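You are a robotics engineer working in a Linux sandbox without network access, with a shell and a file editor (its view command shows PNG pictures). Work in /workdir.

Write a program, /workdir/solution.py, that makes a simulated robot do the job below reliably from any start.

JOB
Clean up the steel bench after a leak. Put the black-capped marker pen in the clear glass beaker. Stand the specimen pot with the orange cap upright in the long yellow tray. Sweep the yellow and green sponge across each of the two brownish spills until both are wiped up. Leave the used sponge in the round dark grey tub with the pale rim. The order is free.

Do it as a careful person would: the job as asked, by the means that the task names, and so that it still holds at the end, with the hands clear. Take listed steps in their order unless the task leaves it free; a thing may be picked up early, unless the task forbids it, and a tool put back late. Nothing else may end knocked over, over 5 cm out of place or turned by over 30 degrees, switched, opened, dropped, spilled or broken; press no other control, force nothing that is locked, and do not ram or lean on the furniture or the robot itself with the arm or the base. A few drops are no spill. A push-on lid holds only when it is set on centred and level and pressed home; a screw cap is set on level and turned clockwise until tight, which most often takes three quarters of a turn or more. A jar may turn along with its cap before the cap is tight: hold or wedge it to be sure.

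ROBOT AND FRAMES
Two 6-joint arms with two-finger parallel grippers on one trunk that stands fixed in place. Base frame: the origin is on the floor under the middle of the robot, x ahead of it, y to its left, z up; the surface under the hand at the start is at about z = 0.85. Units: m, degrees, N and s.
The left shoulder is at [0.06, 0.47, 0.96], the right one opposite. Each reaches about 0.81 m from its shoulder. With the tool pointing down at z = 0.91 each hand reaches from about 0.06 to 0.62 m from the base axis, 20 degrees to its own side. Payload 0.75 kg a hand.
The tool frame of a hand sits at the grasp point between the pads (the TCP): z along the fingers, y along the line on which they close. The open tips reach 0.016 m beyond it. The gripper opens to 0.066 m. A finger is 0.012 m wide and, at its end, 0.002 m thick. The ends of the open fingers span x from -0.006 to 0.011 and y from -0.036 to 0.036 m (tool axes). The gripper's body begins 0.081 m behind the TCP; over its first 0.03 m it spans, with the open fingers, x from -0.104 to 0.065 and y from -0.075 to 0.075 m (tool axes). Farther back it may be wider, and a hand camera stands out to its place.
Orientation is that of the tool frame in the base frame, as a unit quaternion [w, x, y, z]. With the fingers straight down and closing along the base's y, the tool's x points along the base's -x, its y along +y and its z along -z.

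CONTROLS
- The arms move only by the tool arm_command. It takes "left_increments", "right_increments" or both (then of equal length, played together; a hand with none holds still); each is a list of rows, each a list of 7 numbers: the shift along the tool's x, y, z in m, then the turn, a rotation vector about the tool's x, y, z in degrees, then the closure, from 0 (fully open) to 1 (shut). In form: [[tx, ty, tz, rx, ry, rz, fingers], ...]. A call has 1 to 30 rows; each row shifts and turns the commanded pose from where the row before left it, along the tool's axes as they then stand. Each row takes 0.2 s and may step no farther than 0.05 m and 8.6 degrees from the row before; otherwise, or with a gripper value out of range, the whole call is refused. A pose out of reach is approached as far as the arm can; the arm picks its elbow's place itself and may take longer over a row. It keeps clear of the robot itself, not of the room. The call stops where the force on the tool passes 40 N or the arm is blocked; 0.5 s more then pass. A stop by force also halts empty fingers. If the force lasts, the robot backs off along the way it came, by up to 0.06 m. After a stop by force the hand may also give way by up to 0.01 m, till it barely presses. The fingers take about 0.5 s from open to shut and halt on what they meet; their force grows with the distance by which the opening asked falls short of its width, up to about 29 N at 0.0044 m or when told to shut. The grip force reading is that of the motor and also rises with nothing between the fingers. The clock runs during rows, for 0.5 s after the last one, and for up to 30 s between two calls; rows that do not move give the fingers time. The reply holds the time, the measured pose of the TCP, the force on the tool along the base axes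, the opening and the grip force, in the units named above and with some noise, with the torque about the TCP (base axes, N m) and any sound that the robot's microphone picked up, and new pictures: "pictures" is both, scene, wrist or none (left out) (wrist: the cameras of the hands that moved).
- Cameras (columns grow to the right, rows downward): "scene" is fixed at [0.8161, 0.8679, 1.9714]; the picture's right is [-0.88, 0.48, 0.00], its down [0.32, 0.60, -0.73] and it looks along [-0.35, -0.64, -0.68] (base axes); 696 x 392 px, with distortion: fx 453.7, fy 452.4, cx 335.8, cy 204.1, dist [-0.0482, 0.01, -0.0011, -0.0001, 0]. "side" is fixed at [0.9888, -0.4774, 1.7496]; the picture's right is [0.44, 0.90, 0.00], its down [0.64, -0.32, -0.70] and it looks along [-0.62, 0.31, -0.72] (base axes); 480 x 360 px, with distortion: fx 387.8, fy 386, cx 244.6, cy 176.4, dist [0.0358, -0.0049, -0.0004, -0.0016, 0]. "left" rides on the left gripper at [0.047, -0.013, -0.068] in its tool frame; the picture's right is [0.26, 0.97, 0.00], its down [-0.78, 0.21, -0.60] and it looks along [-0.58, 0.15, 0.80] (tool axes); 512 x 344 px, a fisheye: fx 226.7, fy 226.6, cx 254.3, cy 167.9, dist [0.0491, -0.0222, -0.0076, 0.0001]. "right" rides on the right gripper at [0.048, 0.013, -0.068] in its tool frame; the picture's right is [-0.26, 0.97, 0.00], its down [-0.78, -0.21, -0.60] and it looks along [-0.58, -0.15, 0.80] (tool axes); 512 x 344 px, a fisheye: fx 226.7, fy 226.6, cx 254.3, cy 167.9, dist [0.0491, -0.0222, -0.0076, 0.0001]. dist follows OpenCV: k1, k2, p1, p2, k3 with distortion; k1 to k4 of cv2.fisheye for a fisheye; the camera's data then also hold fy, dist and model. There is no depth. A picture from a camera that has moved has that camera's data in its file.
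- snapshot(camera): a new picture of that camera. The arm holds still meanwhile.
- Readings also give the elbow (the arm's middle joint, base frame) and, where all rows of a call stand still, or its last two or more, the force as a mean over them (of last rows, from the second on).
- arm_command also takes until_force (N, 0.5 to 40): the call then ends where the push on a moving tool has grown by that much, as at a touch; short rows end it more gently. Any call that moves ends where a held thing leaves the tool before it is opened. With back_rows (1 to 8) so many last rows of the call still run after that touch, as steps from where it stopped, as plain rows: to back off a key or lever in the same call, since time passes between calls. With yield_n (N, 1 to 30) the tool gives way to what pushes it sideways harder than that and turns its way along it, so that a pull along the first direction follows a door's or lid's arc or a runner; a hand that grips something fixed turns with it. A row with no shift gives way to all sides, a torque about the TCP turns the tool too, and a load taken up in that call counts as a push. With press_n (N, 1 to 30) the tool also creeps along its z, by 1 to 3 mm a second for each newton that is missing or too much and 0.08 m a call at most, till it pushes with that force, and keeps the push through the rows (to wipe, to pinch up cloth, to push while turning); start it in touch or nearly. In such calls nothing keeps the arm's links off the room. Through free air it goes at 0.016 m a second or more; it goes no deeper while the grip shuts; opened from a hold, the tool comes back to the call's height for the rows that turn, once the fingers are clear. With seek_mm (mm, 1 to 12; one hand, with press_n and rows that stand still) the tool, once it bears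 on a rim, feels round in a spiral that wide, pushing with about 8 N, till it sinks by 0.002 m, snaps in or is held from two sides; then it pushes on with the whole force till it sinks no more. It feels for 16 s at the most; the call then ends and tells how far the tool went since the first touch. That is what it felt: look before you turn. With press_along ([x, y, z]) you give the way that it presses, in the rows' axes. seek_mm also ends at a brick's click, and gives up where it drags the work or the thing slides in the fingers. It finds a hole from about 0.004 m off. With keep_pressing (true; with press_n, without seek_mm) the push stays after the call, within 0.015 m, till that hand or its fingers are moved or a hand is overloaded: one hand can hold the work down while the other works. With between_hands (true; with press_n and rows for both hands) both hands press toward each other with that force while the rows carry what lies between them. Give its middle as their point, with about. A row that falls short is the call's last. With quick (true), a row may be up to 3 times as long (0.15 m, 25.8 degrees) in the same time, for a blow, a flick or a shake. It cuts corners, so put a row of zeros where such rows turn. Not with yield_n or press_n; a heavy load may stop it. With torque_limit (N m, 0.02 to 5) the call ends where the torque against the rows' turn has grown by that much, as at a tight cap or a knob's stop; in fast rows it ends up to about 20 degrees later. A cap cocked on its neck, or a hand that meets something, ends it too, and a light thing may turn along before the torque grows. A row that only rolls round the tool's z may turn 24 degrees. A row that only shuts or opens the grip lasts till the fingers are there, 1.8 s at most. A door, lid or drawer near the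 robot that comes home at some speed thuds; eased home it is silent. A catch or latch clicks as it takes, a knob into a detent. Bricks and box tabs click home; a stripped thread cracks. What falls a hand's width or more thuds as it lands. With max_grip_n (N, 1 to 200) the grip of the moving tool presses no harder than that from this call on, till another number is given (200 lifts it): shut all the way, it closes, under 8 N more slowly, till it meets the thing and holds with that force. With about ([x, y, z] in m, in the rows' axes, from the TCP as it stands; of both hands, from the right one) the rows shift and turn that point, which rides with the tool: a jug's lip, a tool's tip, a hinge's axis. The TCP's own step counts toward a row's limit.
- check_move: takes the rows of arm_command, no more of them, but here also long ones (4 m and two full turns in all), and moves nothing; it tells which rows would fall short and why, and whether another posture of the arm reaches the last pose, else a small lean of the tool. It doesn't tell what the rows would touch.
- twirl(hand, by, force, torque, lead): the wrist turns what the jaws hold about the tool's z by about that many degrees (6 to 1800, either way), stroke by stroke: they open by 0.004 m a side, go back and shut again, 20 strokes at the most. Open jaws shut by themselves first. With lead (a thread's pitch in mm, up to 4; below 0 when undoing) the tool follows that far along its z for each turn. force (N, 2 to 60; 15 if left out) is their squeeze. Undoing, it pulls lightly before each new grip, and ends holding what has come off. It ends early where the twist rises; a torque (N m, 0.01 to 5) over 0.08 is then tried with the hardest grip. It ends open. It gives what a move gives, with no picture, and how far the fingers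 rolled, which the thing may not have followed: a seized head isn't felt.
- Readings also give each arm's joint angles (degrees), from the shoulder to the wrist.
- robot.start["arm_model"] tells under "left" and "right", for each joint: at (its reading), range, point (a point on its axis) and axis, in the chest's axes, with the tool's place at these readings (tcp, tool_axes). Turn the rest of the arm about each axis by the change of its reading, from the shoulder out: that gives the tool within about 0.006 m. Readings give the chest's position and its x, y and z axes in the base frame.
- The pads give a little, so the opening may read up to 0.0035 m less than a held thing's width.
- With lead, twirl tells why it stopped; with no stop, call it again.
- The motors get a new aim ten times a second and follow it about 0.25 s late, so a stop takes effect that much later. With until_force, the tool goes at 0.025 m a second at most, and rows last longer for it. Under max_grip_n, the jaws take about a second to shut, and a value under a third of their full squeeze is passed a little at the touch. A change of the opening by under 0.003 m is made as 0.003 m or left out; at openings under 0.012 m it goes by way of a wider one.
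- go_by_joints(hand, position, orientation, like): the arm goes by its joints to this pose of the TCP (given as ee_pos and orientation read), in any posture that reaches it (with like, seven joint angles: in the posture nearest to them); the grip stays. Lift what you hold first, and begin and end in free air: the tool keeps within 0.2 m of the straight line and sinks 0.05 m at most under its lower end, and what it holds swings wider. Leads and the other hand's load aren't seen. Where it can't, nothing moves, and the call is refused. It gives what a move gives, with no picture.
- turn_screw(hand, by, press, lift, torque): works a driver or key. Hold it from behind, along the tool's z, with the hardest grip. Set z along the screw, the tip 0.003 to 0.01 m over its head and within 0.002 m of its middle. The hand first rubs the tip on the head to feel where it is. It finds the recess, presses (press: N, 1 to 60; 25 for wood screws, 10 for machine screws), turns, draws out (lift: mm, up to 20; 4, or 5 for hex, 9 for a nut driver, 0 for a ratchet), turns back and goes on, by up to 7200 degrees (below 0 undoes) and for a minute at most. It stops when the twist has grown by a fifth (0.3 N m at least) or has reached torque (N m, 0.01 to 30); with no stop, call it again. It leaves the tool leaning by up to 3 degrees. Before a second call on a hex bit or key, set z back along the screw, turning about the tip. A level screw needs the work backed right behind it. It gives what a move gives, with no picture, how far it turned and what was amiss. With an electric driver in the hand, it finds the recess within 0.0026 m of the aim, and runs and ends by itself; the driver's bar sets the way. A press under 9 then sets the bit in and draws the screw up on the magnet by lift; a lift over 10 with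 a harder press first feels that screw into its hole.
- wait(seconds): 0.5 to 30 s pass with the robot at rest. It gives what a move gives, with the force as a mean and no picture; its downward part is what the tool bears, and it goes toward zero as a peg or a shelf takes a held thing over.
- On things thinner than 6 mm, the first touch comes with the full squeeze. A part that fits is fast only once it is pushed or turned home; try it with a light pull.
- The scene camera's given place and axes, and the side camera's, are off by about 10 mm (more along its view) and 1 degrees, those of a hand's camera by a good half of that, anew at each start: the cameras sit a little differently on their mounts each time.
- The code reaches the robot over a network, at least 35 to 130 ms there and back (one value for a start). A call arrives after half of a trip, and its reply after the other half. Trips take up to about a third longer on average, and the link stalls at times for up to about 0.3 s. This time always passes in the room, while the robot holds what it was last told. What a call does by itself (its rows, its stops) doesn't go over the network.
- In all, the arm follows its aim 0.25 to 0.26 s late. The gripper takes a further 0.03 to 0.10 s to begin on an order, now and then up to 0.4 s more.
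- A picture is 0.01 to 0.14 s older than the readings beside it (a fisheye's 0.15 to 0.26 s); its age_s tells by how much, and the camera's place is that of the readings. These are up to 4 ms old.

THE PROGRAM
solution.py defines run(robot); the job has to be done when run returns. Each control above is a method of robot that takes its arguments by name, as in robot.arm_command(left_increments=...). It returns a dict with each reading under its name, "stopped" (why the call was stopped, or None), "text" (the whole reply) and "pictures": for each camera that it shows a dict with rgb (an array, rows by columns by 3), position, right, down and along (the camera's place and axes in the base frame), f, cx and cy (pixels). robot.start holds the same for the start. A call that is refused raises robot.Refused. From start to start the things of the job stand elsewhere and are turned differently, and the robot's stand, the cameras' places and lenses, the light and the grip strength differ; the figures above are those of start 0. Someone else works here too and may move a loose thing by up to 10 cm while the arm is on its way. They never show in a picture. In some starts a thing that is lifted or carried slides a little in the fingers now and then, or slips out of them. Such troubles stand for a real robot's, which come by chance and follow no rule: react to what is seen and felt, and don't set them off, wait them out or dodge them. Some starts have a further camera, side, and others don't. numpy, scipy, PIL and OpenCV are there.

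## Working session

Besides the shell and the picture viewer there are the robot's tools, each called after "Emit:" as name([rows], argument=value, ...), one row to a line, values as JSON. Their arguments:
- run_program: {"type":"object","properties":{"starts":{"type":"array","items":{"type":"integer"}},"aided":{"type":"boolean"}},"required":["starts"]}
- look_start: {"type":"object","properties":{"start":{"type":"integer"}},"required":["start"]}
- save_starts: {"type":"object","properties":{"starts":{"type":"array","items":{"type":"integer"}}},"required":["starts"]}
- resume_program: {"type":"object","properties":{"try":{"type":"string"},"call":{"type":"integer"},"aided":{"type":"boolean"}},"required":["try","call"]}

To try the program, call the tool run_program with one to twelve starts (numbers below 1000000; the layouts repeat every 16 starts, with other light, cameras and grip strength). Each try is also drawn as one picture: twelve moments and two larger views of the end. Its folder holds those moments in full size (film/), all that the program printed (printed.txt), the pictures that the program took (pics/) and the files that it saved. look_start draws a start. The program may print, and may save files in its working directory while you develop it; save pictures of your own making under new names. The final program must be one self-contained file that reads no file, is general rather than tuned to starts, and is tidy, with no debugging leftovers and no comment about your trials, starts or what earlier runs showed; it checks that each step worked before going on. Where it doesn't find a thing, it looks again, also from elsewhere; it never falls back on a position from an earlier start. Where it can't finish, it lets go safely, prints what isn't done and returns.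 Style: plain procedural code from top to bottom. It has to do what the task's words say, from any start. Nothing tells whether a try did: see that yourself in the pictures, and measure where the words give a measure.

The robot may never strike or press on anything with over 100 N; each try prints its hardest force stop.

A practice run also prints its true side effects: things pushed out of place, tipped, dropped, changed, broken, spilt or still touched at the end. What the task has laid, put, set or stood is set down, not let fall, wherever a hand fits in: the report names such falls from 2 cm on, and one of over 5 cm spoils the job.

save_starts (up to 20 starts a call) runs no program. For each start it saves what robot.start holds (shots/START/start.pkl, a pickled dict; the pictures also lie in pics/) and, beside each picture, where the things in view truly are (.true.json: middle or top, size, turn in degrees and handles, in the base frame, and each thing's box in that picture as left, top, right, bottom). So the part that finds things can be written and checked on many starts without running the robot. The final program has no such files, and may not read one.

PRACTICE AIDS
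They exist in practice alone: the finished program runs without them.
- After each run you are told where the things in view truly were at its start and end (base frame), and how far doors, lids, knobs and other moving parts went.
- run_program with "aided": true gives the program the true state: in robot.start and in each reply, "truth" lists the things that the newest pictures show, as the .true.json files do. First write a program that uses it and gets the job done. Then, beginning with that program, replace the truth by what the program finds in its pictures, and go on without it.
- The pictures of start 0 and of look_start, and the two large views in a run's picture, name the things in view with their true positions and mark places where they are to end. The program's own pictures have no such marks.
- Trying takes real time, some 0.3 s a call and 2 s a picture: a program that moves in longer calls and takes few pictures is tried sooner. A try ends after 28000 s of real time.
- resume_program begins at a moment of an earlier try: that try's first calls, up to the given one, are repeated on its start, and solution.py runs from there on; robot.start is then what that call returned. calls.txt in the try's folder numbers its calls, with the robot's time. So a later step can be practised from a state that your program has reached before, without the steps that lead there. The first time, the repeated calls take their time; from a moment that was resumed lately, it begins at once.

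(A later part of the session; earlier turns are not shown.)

```bash
cd /workdir && cat src/10_head.py src/20_geometry.py src/30_motion.py src/40_plan.py src/50_camera.py
```

```text
"""Clean up the bench: pen into the beaker, pot into the tray, wipe the spills, sponge into the tub."""
from itertools import product

import cv2
import numpy as np
from scipy.optimize import least_squares
from scipy.spatial.transform import Rotation

BENCH = 0.85
UP = np.array([0.0, 0.0, 1.0])
HANDS = ('left', 'right')

# The arms. Joints: waist, shoulder, elbow, forearm roll, wrist pitch, wrist roll.
SHOULDER = {'left': np.array([0.06, 0.47, 0.96]), 'right': np.array([0.06, -0.47, 0.96])}
UPPER_ARM, FOREARM, WRIST_TO_TCP, ELBOW_OFFSET = 0.3059, 0.300, 0.1997, 11.31
JOINT_LOW = np.array([-110.0, -70.0, 40.0, -170.0, 14.0, -168.0])
JOINT_HIGH = np.array([110.0, 66.0, 150.0, 170.0, 126.0, 168.0])
OPEN = 0.066
TIP = 0.016

rig = {}     # the robot, its last reply and what is known about each arm
world = {}   # the things, as last seen


class Trouble(Exception):
    """A step didn't go as it should."""
# ---------------------------------------------------------------- geometry

def turn(axis, degrees):
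    """Rotation matrix about the x, y or z axis (0, 1 or 2)."""
    c, s = np.cos(np.radians(degrees)), np.sin(np.radians(degrees))
    i, j = (axis + 1) % 3, (axis + 2) % 3
    m = np.eye(3)
    m[i, i], m[i, j], m[j, i], m[j, j] = c, -s, s, c
    return m


def wrap(degrees, period=360):
    return (degrees + period / 2) % period - period / 2


def bearing(vector):
    return np.degrees(np.arctan2(vector[1], vector[0]))


def along(degrees):
    """Level unit vector with this bearing."""
    return turn(2, degrees)[:, 0]


def tool_axes(heading, lean):
    """Fingers closing level, across the heading, and leaning that way from straight down."""
    return turn(2, heading) @ turn(1, 180 - lean)


def heading_and_lean(axes):
    heading = bearing(axes[:, 1]) - 90
    return wrap(heading), np.degrees(np.arctan2(axes[:, 2] @ along(heading), -axes[2, 2]))


def arm_pose(hand, q):
    """Place and axes of the TCP at these joint angles, then the elbow's and the wrist's places."""
    axes = turn(2, q[0]) @ turn(1, q[1])
    elbow = SHOULDER[hand] + UPPER_ARM * (axes @ turn(1, ELBOW_OFFSET))[:, 2]
    axes = axes @ turn(1, q[2])
    wrist = elbow + FOREARM * axes[:, 2]
    axes = axes @ turn(2, q[3]) @ turn(1, q[4]) @ turn(2, q[5])
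    return wrist + WRIST_TO_TCP * axes[:, 2], axes, elbow, wrist


def arm_joints(hand, place, axes):
    """Joint angles for a pose of the TCP; a straight arm where it is too far."""
    d = place - WRIST_TO_TCP * axes[:, 2] - SHOULDER[hand]
    cosine = np.clip((d @ d - UPPER_ARM ** 2 - FOREARM ** 2) / (2 * UPPER_ARM * FOREARM), -1, 1)
    bend = np.arccos(cosine)
    rise = np.arctan2(np.hypot(d[0], d[1]), d[2]) - np.arctan2(FOREARM * np.sin(bend), UPPER_ARM + FOREARM * cosine)
    q = [bearing(d), np.degrees(rise) - ELBOW_OFFSET, np.degrees(bend) + ELBOW_OFFSET]
    w = (turn(2, q[0]) @ turn(1, q[1] + q[2])).T @ axes
    return np.array(q + [bearing(w[:, 2]), np.degrees(np.arccos(np.clip(w[2, 2], -1, 1))), bearing([-w[2, 0], w[2, 1]])])


def joint_room(q):
    """Degrees left to the nearest end of the range that is used."""
    return min((q - JOINT_LOW).min(), (JOINT_HIGH - q).min())


def straight(start, end):
    """Poses on the straight way from one pose to another, without the first."""
    twist = Rotation.from_matrix(start[1].T @ end[1]).as_rotvec()
    count = int(max(np.linalg.norm(end[0] - start[0]) / 0.02, np.degrees(np.linalg.norm(twist)) / 5)) + 1
    return [(start[0] + t * (end[0] - start[0]), start[1] @ Rotation.from_rotvec(t * twist).as_matrix())
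            for t in np.linspace(0, 1, count + 1)[1:]]


def to_polar(hand, pose):
    """A pose as reach, bearing, height, heading from that bearing, and lean."""
    d = pose[0] - SHOULDER[hand]
    heading, lean = heading_and_lean(pose[1])
    return np.array([np.hypot(d[0], d[1]), bearing(d), pose[0][2], wrap(heading - bearing(d)), lean])


def from_polar(hand, polar):
    place = SHOULDER[hand] + polar[0] * along(polar[1])
    place[2] = polar[2]
    return place, tool_axes(polar[1] + polar[3], polar[4])


def swing(hand, corners):
    """Poses on the way round the shoulder through these polar corners, without the first."""
    poses = []
    for a, b in zip(corners, corners[1:]):
        d = b - a
        count = int(max(np.hypot(d[0], d[2]) / 0.025, abs(d[1]) * max(a[0], b[0]) / 1.5,
                        np.hypot(d[1] + d[3], d[4]) / 6)) + 1
        poses += [from_polar(hand, a + t * d) for t in np.linspace(0, 1, count + 1)[1:]]
    return poses
# ---------------------------------------------------------------- moving the arms

def tcp(hand):
    w, x, y, z = rig['reply'][hand + '_orientation']
    return np.array(rig['reply'][hand + '_ee_pos']), Rotation.from_quat([x, y, z, w]).as_matrix()


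def opening(hand):
    return rig['reply'][hand + '_gripper_width']


def lag_range(hand, q):
    """How far each joint's command leads it (degrees) when it turns backward and forward against its friction."""
    place, _, _, wrist = arm_pose(hand, q)
    reach = np.linalg.norm(((place + wrist) / 2 - SHOULDER[hand])[:2])
    return np.array([-0.15, -4.5 * reach, -0.8, -0.2, -0.7, -0.1]), np.array([0.15, 0.3, 0.1, 0.2, -0.3, 0.1])


def follow(hand, poses, pressing=False):
    """Run through the poses with the joints' friction allowed for. Returns why the arm stopped early, or None.

    What the arm falls short by is made up in the next move, unless it is pressing on something.
    """
    arm = rig[hand]
    while poses:
        q, lag, rows = arm_joints(hand, *tcp(hand)), arm['lag'], []
        sent = arm_pose(hand, q + lag)[:2]
        while poses and len(rows) <= 22:
            goal, poses = arm_joints(hand, *poses[0]), poses[1:]
            q, lag = goal, np.clip(lag + 10 * (goal - q), *lag_range(hand, goal))
            place, axes = arm_pose(hand, q + lag)[:2]
            shift = place - sent[0]
            twist = Rotation.from_matrix(sent[1].T @ axes).as_rotvec()
            parts = int(max(np.linalg.norm(shift) / 0.045, np.degrees(np.linalg.norm(twist)) / 8)) + 1
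            for k in range(parts):
                now = sent[1] @ Rotation.from_rotvec(twist * k / parts).as_matrix()
                rows.append([*(now.T @ shift / parts).tolist(), *np.degrees(twist / parts).tolist(), arm['closure']])
            sent = place, axes
        stopped = command(hand, rows)
        if stopped:
            return stopped
        reached = arm_joints(hand, *tcp(hand))
        arm['lag'] = q + lag - reached if pressing else np.clip(q + lag - reached, *lag_range(hand, reached))
    return None


def command(hand, rows, **options):
    try:
        rig['reply'] = rig['robot'].arm_command(**{hand + '_increments': rows}, pictures='none', **options)
    except rig['robot'].Refused as refusal:
        return 'refused: %s' % refusal
    if rig['reply']['stopped']:
        rig[hand]['lag'] = np.clip(0.0, *lag_range(hand, arm_joints(hand, *tcp(hand))))
    return rig['reply']['stopped']


def grips(hand):
    """Whether the fingers still feel what the hand took."""
    low, high = GRIP[rig[hand]['held']['form']]['reads']
    return low < opening(hand) < high and rig['reply'][hand + '_grasp_force'] > 2.5


def move(hand, poses, pressing=False):
    """Follow the poses to their end. A stop for a load that turns out to be still in the fingers is passed over."""
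    for _ in range(8):
        stopped = follow(hand, poses, pressing)
        if rig[hand]['held'] and not grips(hand):
            raise Trouble('the %s slipped out of the fingers' % rig[hand]['held']['name'])
        if not stopped:
            return
        if 'left the tool' not in stopped:
            break
        place, axes = tcp(hand)
        poses = poses[np.argmin([np.linalg.norm(p - place) + 0.1 * np.linalg.norm(a - axes) for p, a in poses]):]
    raise Trouble(stopped)


def move_through(hand, corners):
    poses = [tcp(hand)]
    for corner in corners:
        poses += straight(poses[-1], corner)
    move(hand, poses[1:])


def reach(hand, pose, within=0.002):
    """Go straight to a pose and correct until the reading is that near to it."""
    for _ in range(4):
        move_through(hand, [pose])
        if np.linalg.norm(tcp(hand)[0] - pose[0]) < within:
            return


def shifted(pose, up=0.0, back=0.0):
    return pose[0] + up * UP - back * pose[1][:, 2], pose[1]


def lower(hand, pose):
    """Sink toward a pose in short steps. Tells whether something bore the hand on the way."""
    start = tcp(hand)[0]
    for goal in np.linspace(start, pose[0], int(np.linalg.norm(pose[0] - start) / 0.003) + 2)[1:]:
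        move(hand, [(goal, pose[1])], pressing=True)
        if tcp(hand)[0][2] - goal[2] > 0.0035:
            return True
    return False


def set_fingers(hand, width, force=200):
    """Open or shut the fingers to a width, pressing no harder than the force."""
    closure = rig[hand]['closure'] = float(1 - width / OPEN)
    for _ in range(3):
        if not command(hand, [[0.0] * 6 + [closure]] * 3, max_grip_n=force):
            return
# ---------------------------------------------------------------- planning round the things on the bench

def grid(xs, ys, zs):
    return np.array([[x, y, z] for x in xs for y in ys for z in zs], float)


def finger_points(width, side):
    """Corners of one finger in tool axes: a wedge that thickens and widens toward the hand."""
    sections = ((TIP, -0.0023, 0.0075, 0.001, 0.003), (-0.004, -0.0093, 0.0117, 0.003, 0.011),
                (-0.026, -0.017, 0.0165, 0.005, 0.02), (-0.04, -0.022, 0.024, 0.006, 0.026),
                (-0.065, -0.031, 0.024, 0.008, 0.034))
    points = np.vstack([grid([x0, x1], [inner, outer], [z]) for z, x0, x1, inner, outer in sections])
    points[:, 1] = side * (points[:, 1] + width / 2)
    return points


BODY_POINTS = np.vstack([
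    grid([-0.028, 0.0, 0.028], np.linspace(-0.075, 0.075, 7), [-0.081, -0.111]),    # rail
    grid([-0.104, -0.08, -0.055], [-0.023, 0.0, 0.023], [-0.081, -0.125]),          # bracket
    grid([0.035, 0.063], [-0.026, 0.0, 0.026], [-0.064, -0.1]),                     # camera
    grid([-0.035, 0.035], [-0.035, 0.0, 0.035], [-0.14, -0.17, -0.2, -0.23])])      # wrist


def block(centre, top, radius=0.0, half=(0.0, 0.0), yaw=0.0):
    """An upright obstacle whose footprint is a rectangle grown by a radius."""
    return {'centre': np.array(centre[:2], float), 'top': top, 'radius': radius, 'half': np.array(half), 'yaw': yaw}


def footprint_gap(points, obstacle):
    d = np.abs((points[..., :2] - obstacle['centre']) @ turn(2, obstacle['yaw'])[:2, :2]) - obstacle['half']
    return np.linalg.norm(np.maximum(d, 0), axis=-1) + np.minimum(d.max(-1), 0) - obstacle['radius']


def clearance(hand, poses, obstacles, width=OPEN, load=None):
    """Least distance of the hand, its forearm and its load from the obstacles; negative if a pose is out of reach."""
    shape = np.vstack([finger_points(width, -1), finger_points(width, 1), BODY_POINTS] + ([] if load is None else [load]))
    points, low, before = [], [], None
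    for place, axes in poses:
        q = arm_joints(hand, place, axes)
        if joint_room(q) < 0 or (before is not None and np.abs(q - before).max() > 40):
            return -1.0
        before = q
        _, _, elbow, wrist = arm_pose(hand, q)
        forearm = wrist + np.linspace(0, 1, 8)[:, None] * (elbow - wrist) - 0.045 * UP
        points += [place + shape @ axes.T, forearm]
        low += [place + BODY_POINTS @ axes.T, forearm]
    points = np.vstack(points)
    least = np.vstack(low)[:, 2].min() - BENCH
    for obstacle in obstacles + [block(SHOULDER[h], 1.0, 0.075) for h in HANDS]:
        side, above = footprint_gap(points, obstacle), points[:, 2] - obstacle['top']
        least = min(least, (np.hypot(np.maximum(side, 0), np.maximum(above, 0))
                            + np.minimum(np.maximum(side, above), 0)).min())
    return least


def within_reach(hand, polar):
    """The polar pose, drawn in or pushed out until the arm holds it with ease."""
    for change in sorted(np.arange(-0.3, 0.2, 0.02), key=abs):
        trial = polar + [change, 0, 0, 0, 0]
        if trial[0] > 0.15 and joint_room(arm_joints(hand, *from_polar(hand, trial))) > 5:
            return trial
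    return polar


def route(hand, start, goal, blocks, width=OPEN, load=None):
    """The lowest way between two poses that keeps well clear, else the clearest one, and its clearance."""
    a, b = to_polar(hand, start), to_polar(hand, goal)
    blocks = blocks + [block([0, 0], BENCH - 0.01, 2.0)]
    wanted = max(min([0.035] + [clearance(hand, [p], blocks, width, load) - 0.002 for p in (start, goal)]), 0.01)
    options = [[a, b]]
    for height in (0.94, 0.98, 1.02, 1.06, 1.1, 1.14):
        over = [within_reach(hand, np.array([p[0], p[1], max(p[2], height), p[3], p[4]])) for p in (a, b)]
        options.append([a, *over, b])
        for distance in (0.42, 0.32):
            inner = [within_reach(hand, np.array([distance, *p[1:]])) for p in over]
            upright = [within_reach(hand, np.array([distance, *p[1:4], 0.0])) for p in over]
            options += [[a, over[0], *inner, over[1], b], [a, over[0], *upright, over[1], b]]
    best = [], -1.0
    for corners in options:
        poses = swing(hand, corners)
        room = clearance(hand, poses[1:] or poses, blocks, width, load)
        if room >= wanted:
            return poses, room
        if room > best[1]:
            best = poses, room
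    return best


def strain(hand, poses, blocks, width=OPEN, load=None):
    """What it costs to work at these poses: for little room, a joint near its end and a nearly straight arm."""
    joints = np.array([arm_joints(hand, *pose) for pose in poses])
    spare = joint_room(joints)
    room = clearance(hand, poses, blocks, width, load) if spare > 2 else -1.0
    if room < 0.004:
        return np.inf
    return (max(0.036 - room, 0) / 0.01) ** 2 + (max(14 - spare, 0) / 7) ** 2 + (max(62 - joints[:, 2].min(), 0) / 10) ** 2
# ---------------------------------------------------------------- cameras

def unit(v):
    return v / np.linalg.norm(v, axis=-1, keepdims=True)


def project(pic, points):
    c = (points - pic['at']) @ pic['axes']
    off = np.hypot(c[..., 0], c[..., 1]) + 1e-9
    radius = np.interp(np.arctan2(off, c[..., 2]), pic['angles'], pic['radii'], right=9.0)
    return c[..., :2] * (radius / off)[..., None] * pic['focal'] + pic['middle']


def sample(image, pixels, outside=0):
    pixels = pixels.astype(np.float32)
    return cv2.remap(image, pixels[..., 0], pixels[..., 1], cv2.INTER_LINEAR, borderValue=outside)


def silhouette(points, eye):
    """The corners of a convex body's outline, in order, as seen from the eye."""
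    d = unit(points - eye)
    z = unit(d.mean(0))
    x = unit(np.cross(z, [0.31, 0.83, 0.46]))
    flat = np.column_stack([d @ x, d @ np.cross(z, x)]) / np.maximum(d @ z, 0.02)[:, None]
    return points[cv2.convexHull(flat.astype(np.float32), returnPoints=False).ravel()]


def meet(body, eye, rays):
    """Which of the rays from the eye meet a convex body."""
    corners = silhouette(body, eye) - eye
    return (rays @ np.cross(corners, np.roll(corners, -1, 0)).astype(np.float32).T > 0).all(-1)


def covered(pic, points, margin=2):
    """The pixels that a convex body covers."""
    inside = meet((points - pic['at']) @ pic['axes'], np.zeros(3), pic['rays'])
    return cv2.dilate(np.uint8(inside), np.ones((2 * margin + 1,) * 2, np.uint8)) > 0


def read_picture(raw):
    """A camera's geometry, with its picture white-balanced."""
    u, _, v = np.linalg.svd(np.column_stack([raw['right'], raw['down'], raw['along']]))
    k = raw.get('dist', np.zeros(5))
    fisheye = raw.get('model') == 'fisheye'
    angles = np.linspace(0, 1.3 if fisheye else 1.05, 500)
    t = angles if fisheye else np.tan(angles)
    radii = t * np.polyval([k[3], k[2], k[1], k[0], 1] if fisheye else [k[4], k[1], k[0], 1], t * t)
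    focal, middle = np.array([raw['f'], raw.get('fy', raw['f'])]), np.array([raw['cx'], raw['cy']])
    rgb = np.asarray(raw['rgb'], np.float32)
    flat = (np.stack(np.meshgrid(np.arange(rgb.shape[1]), np.arange(rgb.shape[0])), -1) - middle) / focal
    off = np.linalg.norm(flat, axis=-1) + 1e-9
    angle = np.interp(off, radii, angles)
    rays = np.dstack([flat * (np.sin(angle) / off)[..., None], np.cos(angle)]).astype(np.float32)
    high, low = rgb.max(-1), rgb.min(-1)
    grey = (high > 90) & (high < 240) & (low > 0.8 * high)
    if grey.sum() > 500:
        cast = np.median(rgb[grey] / rgb[grey].mean(-1, keepdims=True), 0)
        rgb = np.minimum(rgb / cast, 255 / cast.max())
    return {'at': np.array(raw['position'], float), 'axes': u @ v, 'angles': angles, 'radii': radii, 'focal': focal,
            'middle': middle, 'rays': rays, 'rgb': cv2.GaussianBlur(rgb, (0, 0), 0.7),
            'hidden': (off > 1.11) & fisheye, 'hand': None}


def foam_mask(pic, expected):
    """A squeezed sponge has no fixed shape: its pixels are the patch of its colours that fills most of its place."""
    foam = cv2.morphologyEx(np.uint8(colour_score(pic, 'foam') > 0.55), cv2.MORPH_CLOSE, np.ones((13, 13), np.uint8))
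    labels = cv2.connectedComponents(foam)[1]
    counts = np.bincount(labels[expected], minlength=2)[1:]
    if counts.max() < 0.2 * expected.sum():
        return expected
    mask = np.zeros(labels.shape, np.uint8)
    cv2.fillConvexPoly(mask, cv2.convexHull(cv2.findNonZero(np.uint8(labels == counts.argmax() + 1))), 1)
    return cv2.dilate(mask, np.ones((11, 11), np.uint8)) > 0


def attach_to_hand(pic, hand):
    """Correct a hand camera's place by its measured mount, and mask the fingers and what they hold."""
    place, axes = tcp(hand)
    shift, twist = rig[hand]['mount']
    pic.update(hand=hand, at=pic['at'] + axes @ shift, axes=axes @ twist @ axes.T @ pic['axes'])
    for side in (-1, 1):
        points = place + finger_points(opening(hand), side) @ axes.T
        pic['hidden'] = pic['hidden'] | covered(pic, points[:12]) | covered(pic, points[8:], 4)
    pic['fingers'] = pic['hidden']
    held = rig[hand]['held']
    if held:
        load = covered(pic, place + load_points(held) @ axes.T, 3)
        pic['hidden'] = pic['hidden'] | (foam_mask(pic, load) if held['name'] == 'sponge' else load)
    rig[hand]['view'] = dict(pic, at=(pic['at'] - place) @ axes, axes=axes.T @ pic['axes'])
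    return pic


def share_in_view(hand, pose, points):
    """The share of the points that the hand's camera would see from a pose, past its fingers and its load."""
    view = rig[hand]['view']
    return (sample(np.float32(view['hidden']), project(view, (points - pose[0]) @ pose[1])[None], 1) == 0).mean()


def snapshot(camera):
    rig['reply'] = rig['robot'].wait(seconds=0.5)
    return read_picture(rig['robot'].snapshot(camera=camera)['pictures'][camera])


def look(camera):
    pic = snapshot(camera)
    return attach_to_hand(pic, camera) if camera in HANDS else pic


# ---------------------------------------------------------------- fitting outlines

def outline_of(body, beside=None):
    """A function that gives points and tangents along a convex body's outline from an eye, where no other overlaps."""
    def outline(eye):
        corners = silhouette(body, eye)
        sides = np.roll(corners, -1, 0) - corners
        rays = unit(corners - eye)
        ends = np.r_[0, np.cumsum(np.linalg.norm(np.roll(rays, -1, 0) - rays, axis=1) + 1e-9)]
        at = np.interp((np.arange(80) + 0.5) / 80 * ends[-1], ends, np.arange(len(ends)))
        i = at.astype(int)
        points = corners[i] + (at - i)[:, None] * sides[i]
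        bare = slice(None) if beside is None else ~meet(beside, eye, points - eye)
        return points[bare], unit(sides[i])[bare]
    return outline


def fit_outline(pic, score, outline, centre, axes, spread, reaches=(12, 7, 4, 2), contrast=0.25, line=False):
    """Move a body until its outline lies where the score drops (or, with line, peaks).

    The spread tells how far it is expected to shift (m) and to turn (degrees) about each base axis. Returns its
    pose, the share of the outline that is in view, and the share of that which the picture bears out.
    """
    hidden = pic['hidden'].astype(np.float32)
    spread = np.r_[spread[:3], np.radians(spread[3:])]
    change = np.zeros(6)

    def placed(x, points):
        return centre + x[:3] + points @ (Rotation.from_rotvec(x[3:]).as_matrix() @ axes).T

    for span in reaches:
        now = Rotation.from_rotvec(change[3:]).as_matrix() @ axes
        points, tangents = outline((pic['at'] - centre - change[:3]) @ now)
        pixels = project(pic, placed(change, points))
        ahead = project(pic, placed(change, points + 1e-4 * tangents)) - pixels
        normals = unit(ahead[:, ::-1] * [1, -1] + 1e-12)
        steps = np.arange(-span - 2, span + 2.1, 0.5)
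        track = pixels[:, None] + steps[:, None] * normals[:, None]
        profile, blocked = sample(score, track), sample(hidden, track, 1) > 0
        if line:
            edge = profile[:, 4:-4]
        else:
            edge = (profile[:, :-8] + profile[:, 2:-6] - profile[:, 6:-2] - profile[:, 8:]) / 2
        blocked = blocked[:, :-8] | blocked[:, 4:-4] | blocked[:, 8:]
        edge = np.where(blocked, 0, edge)
        best = (edge * (1 - 0.3 * (steps[4:-4] / span) ** 2)).argmax(1)
        in_view = ~blocked[:, 2 * span]
        found = edge[np.arange(len(best)), best] > contrast
        if not line:
            colours = sample(pic['rgb'], track)
            slope = np.linalg.norm(colours[:, 2:-6] - colours[:, 6:-2], axis=-1)
            best = (slope * (np.abs(np.arange(slope.shape[1]) - best[:, None]) <= 2)).argmax(1)
        edges = pixels + steps[4:-4][best, None] * normals
        if found.sum() < 6:
            return {'centre': centre, 'axes': axes, 'in_view': in_view.mean(), 'support': 0.0}

        def misses(x):
            return ((project(pic, placed(x, points)) - edges) * normals).sum(1)

        def residuals(x):
            miss = misses(x)[found]
            soft = max(0.7, span / 3)
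            return np.r_[np.sign(miss) * np.sqrt(np.log1p((miss / soft) ** 2)), x / spread]

        change = least_squares(residuals, change, x_scale=spread, method='lm', max_nfev=70).x
    good = found & in_view & (np.abs(misses(change)) < 1.5)
    return {'centre': centre + change[:3], 'axes': Rotation.from_rotvec(change[3:]).as_matrix() @ axes,
            'in_view': in_view.mean(), 'support': good.sum() / max(in_view.sum(), 1)}


def fingertip_outline(width):
    """Points and tangents along the edges by which the hand's camera sees the two fingertips."""
    points, tangents = [], []
    for side in (-1, 1):
        corners = np.array([[0.0145, 0.0181, -0.0218], [0.0065, 0.003, TIP], [0.0065, 0.001, TIP],
                            [-0.0033, 0.001, TIP], [-0.0269, 0.0072, -0.0518]]) + [0.001, width / 2, 0]
        corners[:, 1] *= side
        for i, shares in ((0, np.linspace(0, 0.93, 16)), (2, np.linspace(0.15, 0.85, 8)), (3, np.linspace(0.05, 1, 20))):
            edge = corners[i + 1] - corners[i]
            points += [corners[i] + t * edge for t in shares]
            tangents += [unit(-side * edge)] * len(shares)
    return np.array(points), np.array(tangents)


def measure_mount(hand, pics):
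    """Find from the open fingers how the hand's camera really sits. The last picture is of the present pose."""
    place, axes = tcp(hand)
    pic = dict(pics[-1], at=(pics[-1]['at'] - place) @ axes, axes=axes.T @ pics[-1]['axes'])
    brightest = np.max([p['rgb'].max(-1) for p in pics], 0)
    dark = np.clip((140 - brightest) / 60, 0, 1)
    points, tangents = fingertip_outline(opening(hand))
    fits = [fit_outline(pic, dark, lambda eye: (points - pic['at'], tangents), pic['at'] + [dx, 0, dz], np.eye(3),
                        [0.01, 0.01, 0.015, 0.5, 0.5, 0.5], (30, 20, 12, 6, 3, 2))
            for dx in (-0.005, 0.005) for dz in (-0.008, 0.008)]
    fit = max(fits, key=lambda f: f['support'])
    if fit['support'] > 0.6:
        rig[hand]['mount'] = (pic['at'] - fit['centre']) @ fit['axes'], fit['axes'].T
    return fit['support']
```

```bash
cd /workdir && cat src/60_find.py src/70_track.py src/75_spill.py
```

```text
# ---------------------------------------------------------------- finding the things

def ring(radius, zs=(0.0,), count=40):
    a = np.linspace(0, 2 * np.pi, count, endpoint=False)
    return np.vstack([np.column_stack([radius * np.cos(a), radius * np.sin(a), np.full(count, z)]) for z in zs])


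def rounded_box(length, width, zs, radius):
    corners = grid([radius - length / 2, length / 2 - radius], [radius - width / 2, width / 2 - radius], [0.0])
    return np.vstack([ring(radius, zs, 16) + corner for corner in corners])


def rod(radius, xs):
    return ring(radius, xs, 20)[:, [2, 0, 1]]


# The forms in which the things can rest on the bench, and the height of each one's origin. Its x is along its length.
HEIGHT = {'sponge': 0.882, 'sponge on edge': 0.915, 'pot': 0.9145, 'lying pot': 0.871, 'pen': 0.859, 'beaker': 0.945,
          'tray': 0.886, 'tub': 0.99, 'rack': 0.9}
SPONGE_PAD = rounded_box(0.095, 0.065, (-0.007, 0.0), 0.007)
SPONGE = rounded_box(0.095, 0.065, (-0.032, 0.0), 0.007)
SPONGE_ON_EDGE = rounded_box(0.095, 0.032, (-0.065, 0.0), 0.004)
POT_CAP = ring(0.021, (-0.0065, 0.0065))
LYING_CAP, LYING_BODY = rod(0.021, (-0.0065, 0.0065)), rod(0.0195, (0.0065, 0.0645))
BEAKER_RIM = ring(0.0345)
TRAY = grid(np.linspace(-0.117, 0.117, 9), [-0.0275, 0.0275], [-0.036, 0.0])
TUB_MOUTH = ring(0.076)
RIMS = {'tray': TRAY[TRAY[:, 2] == 0], 'beaker': BEAKER_RIM, 'tub': TUB_MOUTH}
RACK = grid([-0.074, 0.074], [-0.037, 0.037], [-0.05, 0.0])


def ramp(value, low, high):
    return np.clip((value - low) / (high - low), 0, 1)


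def colour_score(pic, colour):
    """From 0 to 1: how much each pixel looks like this colour."""
    if colour not in pic:
        hue, saturation, value = cv2.split(cv2.cvtColor(pic['rgb'], cv2.COLOR_RGB2HSV))
        red, green, blue = cv2.split(pic['rgb'])
        if colour == 'green':
            score = ramp(np.minimum(green - red, 1.5 * (green - blue)) / (green + 20), 0.04, 0.26)
        elif colour == 'orange':
            yellowest = 27 + 10 * ramp(value / value.max(), 0.8, 0.92)     # strong light turns the cap yellowish
            score = ramp(saturation, 0.12, 0.48) * ramp(hue, 0, 7) * ramp(hue - yellowest, 7, 0) * ramp(value, 70, 130)
            bleached = ramp(np.abs(saturation - 0.35), 0.25, 0.1) * ramp(np.abs(hue - 40), 17, 12)
            score = np.maximum(score, bleached * ramp(value / value.max(), 0.95, 0.98))
        elif colour == 'yellow':
            score = ramp(saturation, 0.25, 0.7) * ramp(np.abs(hue - 46), 18, 11) * ramp(value, 25, 50)
        elif colour == 'foam':
            score = np.maximum(colour_score(pic, 'green'), ramp(saturation, 0.2, 0.5) * ramp(np.abs(hue - 55), 17, 12))
        elif colour == 'blue':
            score = ramp(saturation, 0.25, 0.6) * ramp(np.abs(hue - 217), 20, 12)
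        elif colour == 'tan':
            score = ramp(saturation, 0.06, 0.3) * ramp(np.abs(hue - 36), 32, 22) * ramp(value, 80, 120)
        elif colour == 'vivid':
            score = colour_score(pic, 'orange') * ramp(saturation, 0.15, 0.7) * ramp(value, 110, 190)
            score = np.maximum(score, ramp(saturation, 0.55, 0.7) * ramp(hue, 20, 17) * ramp(value, 70, 100))
        elif colour == 'reddish':
            score = ramp(colour_score(pic, 'vivid'), 0.3, 0.5) * ramp(hue, 27, 24)
        elif colour == 'dark':
            score = np.log(150 / (value + 15))
        else:
            around = cv2.morphologyEx(value, cv2.MORPH_CLOSE, np.ones((9, 9), np.uint8))
            score = ramp(1 - value / (around + 5), 0.04, 0.4) * ramp(value, 20, 50)
        pic[colour] = score.astype(np.float32)
    return pic[colour]


CELL = 0.002
MAP_XY = np.stack(np.meshgrid(np.arange(0.1, 0.8, CELL), np.arange(-0.85, 0.85, CELL)), -1)
OFFSETS = CELL * np.stack(np.meshgrid(np.arange(-24, 25), np.arange(-24, 25)), -1)


def top_view(pic, score, height):
    """The score laid onto the level plane at this height, and where that plane is in view."""
    pixels = project(pic, np.dstack([MAP_XY, np.full(MAP_XY.shape[:2], height)]))
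    steep = pic['at'][2] - height > 0.3 * np.linalg.norm(MAP_XY - pic['at'][:2], axis=-1)
    in_view = steep & (sample(pic['hidden'].astype(np.float32), pixels, 1) == 0)
    return sample(score, pixels) * in_view, in_view


def in_work_area(points):
    """Within the arms' reach, and in front of the row of equipment in which the tube rack stands."""
    back = world['rack']['centre'][0] - 0.02 if 'rack' in world else 0.74
    nearest = np.min([np.linalg.norm(points[..., :2] - SHOULDER[h][:2], axis=-1) for h in HANDS], 0)
    return (points[..., 0] < back) & (nearest < 0.78)


def patches(mask, smallest, largest):
    """Connected patches of a top view with an area (m2) in this range: their points, middle and long direction."""
    count, labels, stats, _ = cv2.connectedComponentsWithStats(mask.astype(np.uint8))
    found = []
    for i in sorted(range(1, count), key=lambda i: -stats[i, 4]):
        if smallest < stats[i, 4] * CELL ** 2 < largest:
            points = MAP_XY[labels == i]
            middle, size, angle = cv2.minAreaRect(points.astype(np.float32))
            found.append({'points': points, 'middle': np.array(middle), 'yaw': angle + 90 * (size[1] > size[0])})
    return found[:8]


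def peaks(match, count):
    """The cells of a top view's highest peaks within the work area."""
    match, found = match * in_work_area(MAP_XY), []
    while len(found) < count and match.max() > 0.02:
        found.append(np.unravel_index(match.argmax(), match.shape))
        match[np.linalg.norm(MAP_XY - MAP_XY[found[-1]], axis=-1) < 0.025] = 0
    return found


def mean_over(view, window):
    """A top view averaged over a window, which is given on OFFSETS."""
    return cv2.filter2D(view, -1, np.float32(window) / window.sum())


def mean_over_ring(view, inner, outer):
    radius = np.linalg.norm(OFFSETS, axis=-1)
    return mean_over(view, (radius >= inner) & (radius < outer))


def fit_resting(pic, form, score, outline, middle, yaw, **options):
    """Fit a thing that rests on the bench. Height and tilt give a little, since the camera's pose is not exact."""
    centre = np.array([middle[0], middle[1], HEIGHT[form]])
    give = 0.004 + 0.03 * np.linalg.norm((centre - pic['at'])[:2]) if pic['hand'] else 0.002
    tilt = 1.5 if pic['hand'] else 0.3
    fit = fit_outline(pic, score, outline, centre, turn(2, yaw), [0.04, 0.04, give, tilt, tilt, 25], **options)
    fit.update(form=form, yaw=bearing(fit['axes'][:, 0]))
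    if abs(fit['centre'][2] - centre[2]) > 0.016 + 3 * give or fit['axes'][2, 2] < np.cos(np.radians(11)):
        fit['support'] = 0.0
    return fit


def mean_inside(pic, image, fit, points):
    """Mean of an image over points of a fitted thing, as far as they are in view."""
    pixels = project(pic, fit['centre'] + points @ fit['axes'].T)[None]
    in_view = sample(pic['hidden'].astype(np.float32), pixels, 1) == 0
    return sample(image, pixels)[in_view].mean() if in_view.any() else np.nan


def last_place(name):
    return [(world[name]['centre'], world[name]['yaw'])] if name in world else []


def coloured_candidates(pic, name, form, colour, body, areas, fill=0.5):
    """Fits of a one-coloured body, begun at each patch of its colour and at the place where it last was."""
    score = colour_score(pic, colour)
    view = top_view(pic, score, HEIGHT[form] + body[:, 2].mean())[0]
    mask = cv2.morphologyEx(np.uint8(view > 0.55), cv2.MORPH_CLOSE, np.ones((3, 3), np.uint8))
    seeds = [(p['middle'], p['yaw']) for p in patches(mask, *areas)] + last_place(name)
    if form == 'pot':
        seeds += [(MAP_XY[cell], 0) for cell in peaks(mean_over_ring(view, 0, 0.019) - 0.7 * mean_over_ring(view, 0.027, 0.035), 3)]
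    spans = (25, 14, 8, 4, 2) if pic['hand'] else (6, 4, 2)
    fits = [fit_resting(pic, form, score, outline_of(body), middle, yaw, reaches=spans) for middle, yaw in seeds]
    inner = body.mean(0) + 0.6 * (body - body.mean(0))
    return [f for f in fits if not mean_inside(pic, score, f, inner) < fill]


def lying_pot_candidates(pic):
    """A fallen pot shows as an orange band with its brown body beside it."""
    vivid, cap = colour_score(pic, 'vivid'), cv2.dilate(colour_score(pic, 'reddish'), np.ones((3, 3), np.uint8))
    brown = np.float32(ramp(pic['rgb'][..., 2], 105, 70)) * (1 - colour_score(pic, 'yellow')) * (1 - vivid)
    band, neck = rod(0.02, [0.0])[1:10], grid([0.014, 0.02], [-0.006, 0.0, 0.006], [0.017])
    body = grid([0.02, 0.035, 0.055], [-0.012, 0.0, 0.012], [0.01])
    seeds = last_place('pot')
    for cell in peaks(mean_over_ring(top_view(pic, cap, HEIGHT['lying pot'] + 0.01)[0], 0, 0.018), 2):
        middle = np.r_[MAP_XY[cell], HEIGHT['lying pot']]
        shares = [mean_inside(pic, brown, {'centre': middle, 'axes': turn(2, yaw)}, body) for yaw in range(0, 360, 20)]
        seeds += [(middle, yaw) for yaw in 20 * np.argsort(-np.nan_to_num(shares))[:6]]
    outline, spans = outline_of(LYING_CAP, LYING_BODY), (16, 10, 6, 3, 2) if pic['hand'] else (5, 3, 2)
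    fits = [fit_resting(pic, 'lying pot', vivid, outline, middle, yaw, reaches=spans, contrast=0.2) for middle, yaw in seeds]
    return [f for f in fits if mean_inside(pic, cap, f, band) > 0.3 and mean_inside(pic, brown, f, body) > 0.12
            and not mean_inside(pic, vivid, f, neck) > 0.6]


def pot_candidates(pic):
    """The pot is known by its orange cap. If it has been handled and then missed, it may have fallen over."""
    fits = coloured_candidates(pic, 'pot', 'pot', 'orange', POT_CAP, (0.0006, 0.006))
    if 'pot' in rig['handled'] and world.get('pot', {}).get('form') != 'pot':
        fits += lying_pot_candidates(pic)
    return fits


def sponge_candidates(pic):
    """The sponge is known by its green pad, or by its whole outline where the pad isn't on top."""
    fits = coloured_candidates(pic, 'sponge', 'sponge', 'green', SPONGE_PAD, (0.0015, 0.012), 0.3)
    if not any(f['support'] > 0.8 and f['in_view'] > 0.5 for f in fits):
        for form, body in (('sponge', SPONGE), ('sponge on edge', SPONGE_ON_EDGE)):
            fits += coloured_candidates(pic, 'sponge', form, 'foam', body, (0.002, 0.016))
    return fits


def pen_outline(eye, barrel=False):
    """Points and tangents round the pen's black cap and plug; with barrel, along its white part instead of round the cap."""
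    facing = unit(eye * [0, 1, 1])
    length, side = np.array([1.0, 0, 0]), np.cross([1.0, 0, 0], facing)
    flanks = [(-0.0605, 0.02, 0.008, 12, -1) if barrel else (0.02, 0.0675, 0.009, 14, 1), (-0.0605, -0.0675, 0.008, 2, 1)]
    rings = [(0.02, 0.009, 1, 1), (-0.0605, 0.009, 1, -1), (-0.0675, 0.008, -1 if eye[0] < -0.0675 else 1, 1),
             (0.0675, 0.008, -1 if eye[0] > 0.0675 else 1, -1)]
    points, tangents = [], []
    for (start, end, radius, count, sense), s in product(flanks, (-1, 1)):
        points += [x * length + s * radius * side for x in np.linspace(start, end, count + 2)[1:-1]]
        tangents += [sense * s * length] * count
    for (x, radius, flip, sense), a in product(rings[:3] if barrel else rings, np.linspace(-1.1, 1.1, 7)):
        points.append(x * length + radius * (flip * np.cos(a) * facing + np.sin(a) * side))
        tangents.append(sense * (np.cos(a) * side - flip * np.sin(a) * facing))
    return np.array(points), -np.array(tangents)


def looks_like_pen(pic, fit):
    light = pic['rgb'].min(-1)
    cap, barrel = (mean_inside(pic, light, fit, grid(np.linspace(a, b, 8), [-0.005, 0.0, 0.005], [0.004]))
                   for a, b in ((0.03, 0.06), (-0.05, 0.005)))
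    return barrel > 110 and cap < 0.65 * barrel


def pen_match(view, yaw):
    """At each place: how far a bar is darker than both its flanks and than a light bar in line with it."""
    bar = mean_over(view, (np.abs(OFFSETS @ turn(2, yaw)[:2, :2]) < [0.017, 0.006]).all(-1))

    def at(x, y):
        return np.roll(bar, tuple(np.int32(np.round(turn(2, yaw)[:2, :2] @ [-x, -y] / CELL))), (1, 0))

    cap, barrel = at(0.042, 0), np.maximum(at(-0.003, 0), at(-0.04, 0))
    match = np.minimum(cap - np.maximum(at(0.042, -0.02), at(0.042, 0.02)), 0.5 * (cap - barrel))
    return match + np.minimum(np.minimum(at(-0.02, -0.02), at(-0.02, 0.02)) - barrel, 0.4)


def pen_candidates(pic):
    """The pen is a black cap in line with a white barrel. Where it lay before, the barrel and the black plug will do."""
    dark = colour_score(pic, 'dark')
    view = top_view(pic, dark, HEIGHT['pen'])[0]
    match = np.array([pen_match(view, yaw) for yaw in range(0, 360, 10)])
    seeds = [(MAP_XY[cell], 10 * match[:, cell[0], cell[1]].argmax()) for cell in peaks(match.max(0), 20)]
    seeds = [(middle, yaw) for middle, yaw in seeds
             if looks_like_pen(pic, {'centre': np.r_[middle, HEIGHT['pen']], 'axes': turn(2, yaw)})][:4] + last_place('pen')
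    spans = (14, 9, 6, 3, 2) if pic['hand'] else (4, 3, 2)
    fits = []
    for outline in (pen_outline, lambda eye: pen_outline(eye, barrel=True)):
        if not fits or max(f['support'] for f in fits) < 0.7:
            tried = [fit_resting(pic, 'pen', dark, outline, *seed, reaches=spans, contrast=0.18) for seed in seeds]
            fits += [f for f in tried if looks_like_pen(pic, f)]
        seeds = last_place('pen')
    return fits


def beaker_candidates(pic):
    """Of the glass only the rim shows well: a thin dark ring with the plain bench behind it."""
    line = colour_score(pic, 'line')
    view = top_view(pic, line, HEIGHT['beaker'])[0]
    match = 2 * mean_over_ring(view, 0.0325, 0.0365) - mean_over_ring(view, 0.023, 0.029) - mean_over_ring(view, 0.04, 0.046)
    seeds = [(MAP_XY[cell], 0) for cell in peaks(match, 4)] + last_place('beaker')
    fits = [fit_resting(pic, 'beaker', line, outline_of(BEAKER_RIM), middle, 0, reaches=(7, 4, 2), line=True)
            for middle, _ in seeds]
    return [f for f in fits if mean_inside(pic, line, f, np.vstack([ring(0.028), ring(0.041)]))
            < 0.35 * mean_inside(pic, line, f, BEAKER_RIM)]


def tub_candidates(pic):
    """The tub is a wide dark mouth inside a pale ring."""
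    dark = np.float32(ramp(pic['rgb'].max(-1), 150, 70))
    mask = cv2.morphologyEx(np.uint8(top_view(pic, dark, HEIGHT['tub'])[0] > 0.5), cv2.MORPH_OPEN, np.ones((7, 7), np.uint8))
    seeds = [(p['middle'], 0) for p in patches(mask, 0.005, 0.025)] + last_place('tub')
    fits = [fit_resting(pic, 'tub', dark, outline_of(TUB_MOUTH), middle, 0, reaches=spans) for middle, _ in seeds
            for spans in ([(40, 20, 10, 5, 3), (20, 10, 5, 3)] if pic['hand'] else [(8, 4, 2)])]
    return [f for f in fits if mean_inside(pic, dark, f, ring(0.092)) < 0.3 and mean_inside(pic, dark, f, ring(0.069)) > 0.7]


def tray_candidates(pic):
    return coloured_candidates(pic, 'tray', 'tray', 'yellow', TRAY, (0.006, 0.05), 0.2)


def rack_candidates(pic):
    return coloured_candidates(pic, 'rack', 'rack', 'blue', RACK, (0.005, 0.035))


def candidates(pic, name):
    return {'pot': pot_candidates, 'sponge': sponge_candidates, 'pen': pen_candidates, 'beaker': beaker_candidates,
            'tub': tub_candidates, 'tray': tray_candidates, 'rack': rack_candidates}[name](pic)
# ---------------------------------------------------------------- keeping track of the things

THINGS = ('rack', 'tub', 'tray', 'beaker', 'pot', 'sponge', 'pen')
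SURE = {'rack': 0.6, 'tub': 0.7, 'tray': 0.7, 'beaker': 0.78, 'pot': 0.9, 'lying pot': 0.78, 'sponge': 0.85,
        'sponge on edge': 0.85, 'pen': 0.8}
SYMMETRY = {'rack': 180, 'tray': 180, 'sponge': 180, 'sponge on edge': 180, 'pen': 360, 'lying pot': 360}


def apart(a, b):
    return np.linalg.norm((a['centre'] - b['centre'])[:2])


def turned(a, b):
    """Degrees by which a thing is turned from one sighting to another."""
    return wrap(b['yaw'] - a['yaw'], SYMMETRY[b['form']]) if b['form'] in SYMMETRY else 0.0


def alike(a, b):
    return a['form'] == b['form'] and apart(a, b) < 0.042 and abs(turned(a, b)) < 20


def resting(form, place, yaw, doubt=0.01):
    return {'form': form, 'centre': np.r_[place[:2], HEIGHT[form]], 'yaw': yaw * (form in SYMMETRY), 'doubt': doubt}


def doubt(pic, point):
    """About how far off a picture places this point."""
    return 0.003 + (0.06 * np.sum((point - pic['at']) ** 2) / (pic['at'][2] - BENCH) if pic['hand'] else 0.022)


def sighting(pic, name):
    """The best fit that convinces on its own, or a fair one that lies where the thing was. Else None."""
    old, good = world.get(name), []
    for fit in candidates(pic, name):
        if name == 'tray' and old and fit['in_view'] < 0.6:     # with its ends hidden it can't be placed lengthways
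            fit['centre'] = fit['centre'] - along(fit['yaw']) * ((fit['centre'] - old['centre']) @ along(fit['yaw']))
        fit['expected'] = old is not None and alike(old, fit)
        if fit['expected']:
            enough = {'tray': 0.18, 'tub': 0.12}.get(name, 0.3)
            convincing = fit['support'] > SURE[fit['form']] - 0.2 * min(2 * fit['in_view'], 1) and fit['in_view'] > enough
        else:
            convincing = fit['support'] > SURE[fit['form']] and fit['in_view'] > 0.8 and not (old and apart(old, fit) > 0.14)
        if convincing and (name == 'rack' or in_work_area(fit['centre'])):
            good.append(fit)
    if not good:
        return None
    fit = max(good, key=lambda f: f['support'] * np.sqrt(f['in_view']))
    fit['yaw'] = old['yaw'] + turned(old, fit) if fit['expected'] else fit['yaw'] * (fit['form'] in SYMMETRY)
    fit['doubt'] = doubt(pic, fit['centre']) / fit['in_view']
    return fit


def agree(name, pics):
    """Place a thing where most of the pictures put it."""
    world.pop(name, None)
    fits = [fit for fit in (sighting(pic, name) for pic in pics) if fit]
    groups = [[g for g in fits if alike(f, g)] for f in fits]
    if groups:
        group = max(groups, key=lambda group: sum(f['support'] ** 4 / f['doubt'] for f in group))
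        weights = [f['doubt'] ** -2 for f in group]
        centre = np.average([f['centre'] for f in group], 0, weights)
        yaw = group[0]['yaw'] + np.average([turned(group[0], f) for f in group], 0, weights)
        world[name] = resting(group[0]['form'], centre, yaw, sum(weights) ** -0.5)


def refresh(pic, name):
    """Take a thing to be where this picture shows it. Returns the sighting."""
    fit = sighting(pic, name)
    if fit:
        world[name] = dict(world[name], lost=False, **fit)
    return fit


def update(pic, target):
    """Refresh the target, and any other thing that the picture shows better than before or in a new place."""
    for name in [n for n in THINGS if n not in (target, 'rack') and n in world and not world[n].get('away')]:
        old = world[name]
        old['doubt'] *= 1.1
        fit = sighting(pic, name) if np.linalg.norm(old['centre'] - pic['at']) < 0.42 else None
        if fit and (fit['doubt'] < old['doubt'] if fit['expected'] else apart(fit, old) > 2.5 * fit['doubt']):
            world[name] = dict(old, **resting(fit['form'], fit['centre'], fit['yaw'], fit['doubt']))
    return refresh(pic, target)


def obstacles(ignore=()):
    """What stands on the bench, as blocks."""
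    sizes = {'tub': (0.99, 0.108, (0, 0)), 'tray': (0.892, 0, (0.122, 0.028)), 'beaker': (0.945, 0.038, (0, 0)),
             'pot': (0.925, 0.021, (0, 0)), 'lying pot': (0.892, 0.021, (0.05, 0)), 'pen': (0.868, 0.009, (0.06, 0)),
             'sponge': (0.882, 0, (0.048, 0.033)), 'sponge on edge': (0.915, 0, (0.048, 0.016))}
    if 'pen' not in world or world['pen'].get('lost'):     # then it may be sticking out of the beaker
        sizes['beaker'] = (0.985, 0.065, (0, 0))
    things = [world[name] for name in sizes if name in world and name not in ignore]
    blocks = [block(thing['centre'], *sizes[thing['form']], thing['yaw']) for thing in things if not thing.get('away')]
    if 'rack' in world:
        x, y = world['rack']['centre'][:2]
        blocks += [block([x, y], 0.957, 0, (0.028, 0.065)),                  # its tubes
                   block([x + 0.46, y + 0.42], 0.9, 0, (0.5, 0.5)),          # the rack itself and what stands to its left
                   block([x, y - 0.4], 0.868, 0.047, (0, 0.195)),            # dishes
                   block([x + 0.44, y - 0.48], 0.885, 0, (0.5, 0.09)),       # turntable
                   block([x + 0.56, y], 1.0, 0, (0.5, 1.5)),                 # instruments behind
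                   block([x + 0.48, y - 1.08], 1.2, 0, (0.5, 0.5))]          # wire loops and incubator
    return blocks
# ---------------------------------------------------------------- finding the spills

def stains(pic, level, smallest):
    """Brownish patches on the bare bench."""
    score = colour_score(pic, 'tan').copy()
    for name, radius, top in (('pot', 0.035, 0.925), ('sponge', 0.068, 0.915), ('tub', 0.12, 0.995)):
        if name in world and not world[name].get('away'):
            score[covered(pic, np.r_[world[name]['centre'][:2], 0] + ring(radius, (BENCH - 0.02, top), 12))] = 0
    view, in_view = top_view(pic, score, BENCH)
    mask = (view > level) & in_work_area(MAP_XY + [0.04, 0])
    if 'tray' in world:
        mask &= footprint_gap(MAP_XY, block(world['tray']['centre'], 0, 0, (0.122, 0.028), world['tray']['yaw'])) > 0.05
    found = patches(cv2.morphologyEx(np.uint8(mask), cv2.MORPH_CLOSE, np.ones((5, 5), np.uint8)), smallest, 0.01)
    unseen = MAP_XY[cv2.morphologyEx(np.uint8(in_view), cv2.MORPH_GRADIENT, np.ones((3, 3), np.uint8)) > 0]
    for patch in found:
        patch['whole'] = np.linalg.norm(unseen[:, None] - patch['points'][::7], axis=-1).min(initial=1) > 0.006
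        patch['doubt'] = doubt(pic, np.r_[patch['middle'], BENCH])
    return found


def find_spills(pics):
    """The two brownish patches on which the pictures agree best, each as the points that it covers and those left to wipe."""
    found = [patch for pic in pics for patch in stains(pic, 0.45, 0.0008)]
    spills = []
    while found and len(spills) < 2:
        groups = [[q for q in found if np.linalg.norm(q['middle'] - p['middle']) < 0.05] for p in found]
        group = max(groups, key=lambda group: sum(len(p['points']) for p in group))
        weights = [(len(p['points']) / p['doubt']) ** 2 * (1 if p['whole'] else 0.1) for p in group]
        middle = np.average([p['middle'] for p in group], 0, weights)
        best = group[np.argmax(weights)]
        points = best['points'] + middle - best['middle']
        spills.append({'points': points, 'left': points})
        found = [p for p in found if np.linalg.norm(p['middle'] - middle) > 0.07]
    return spills
```

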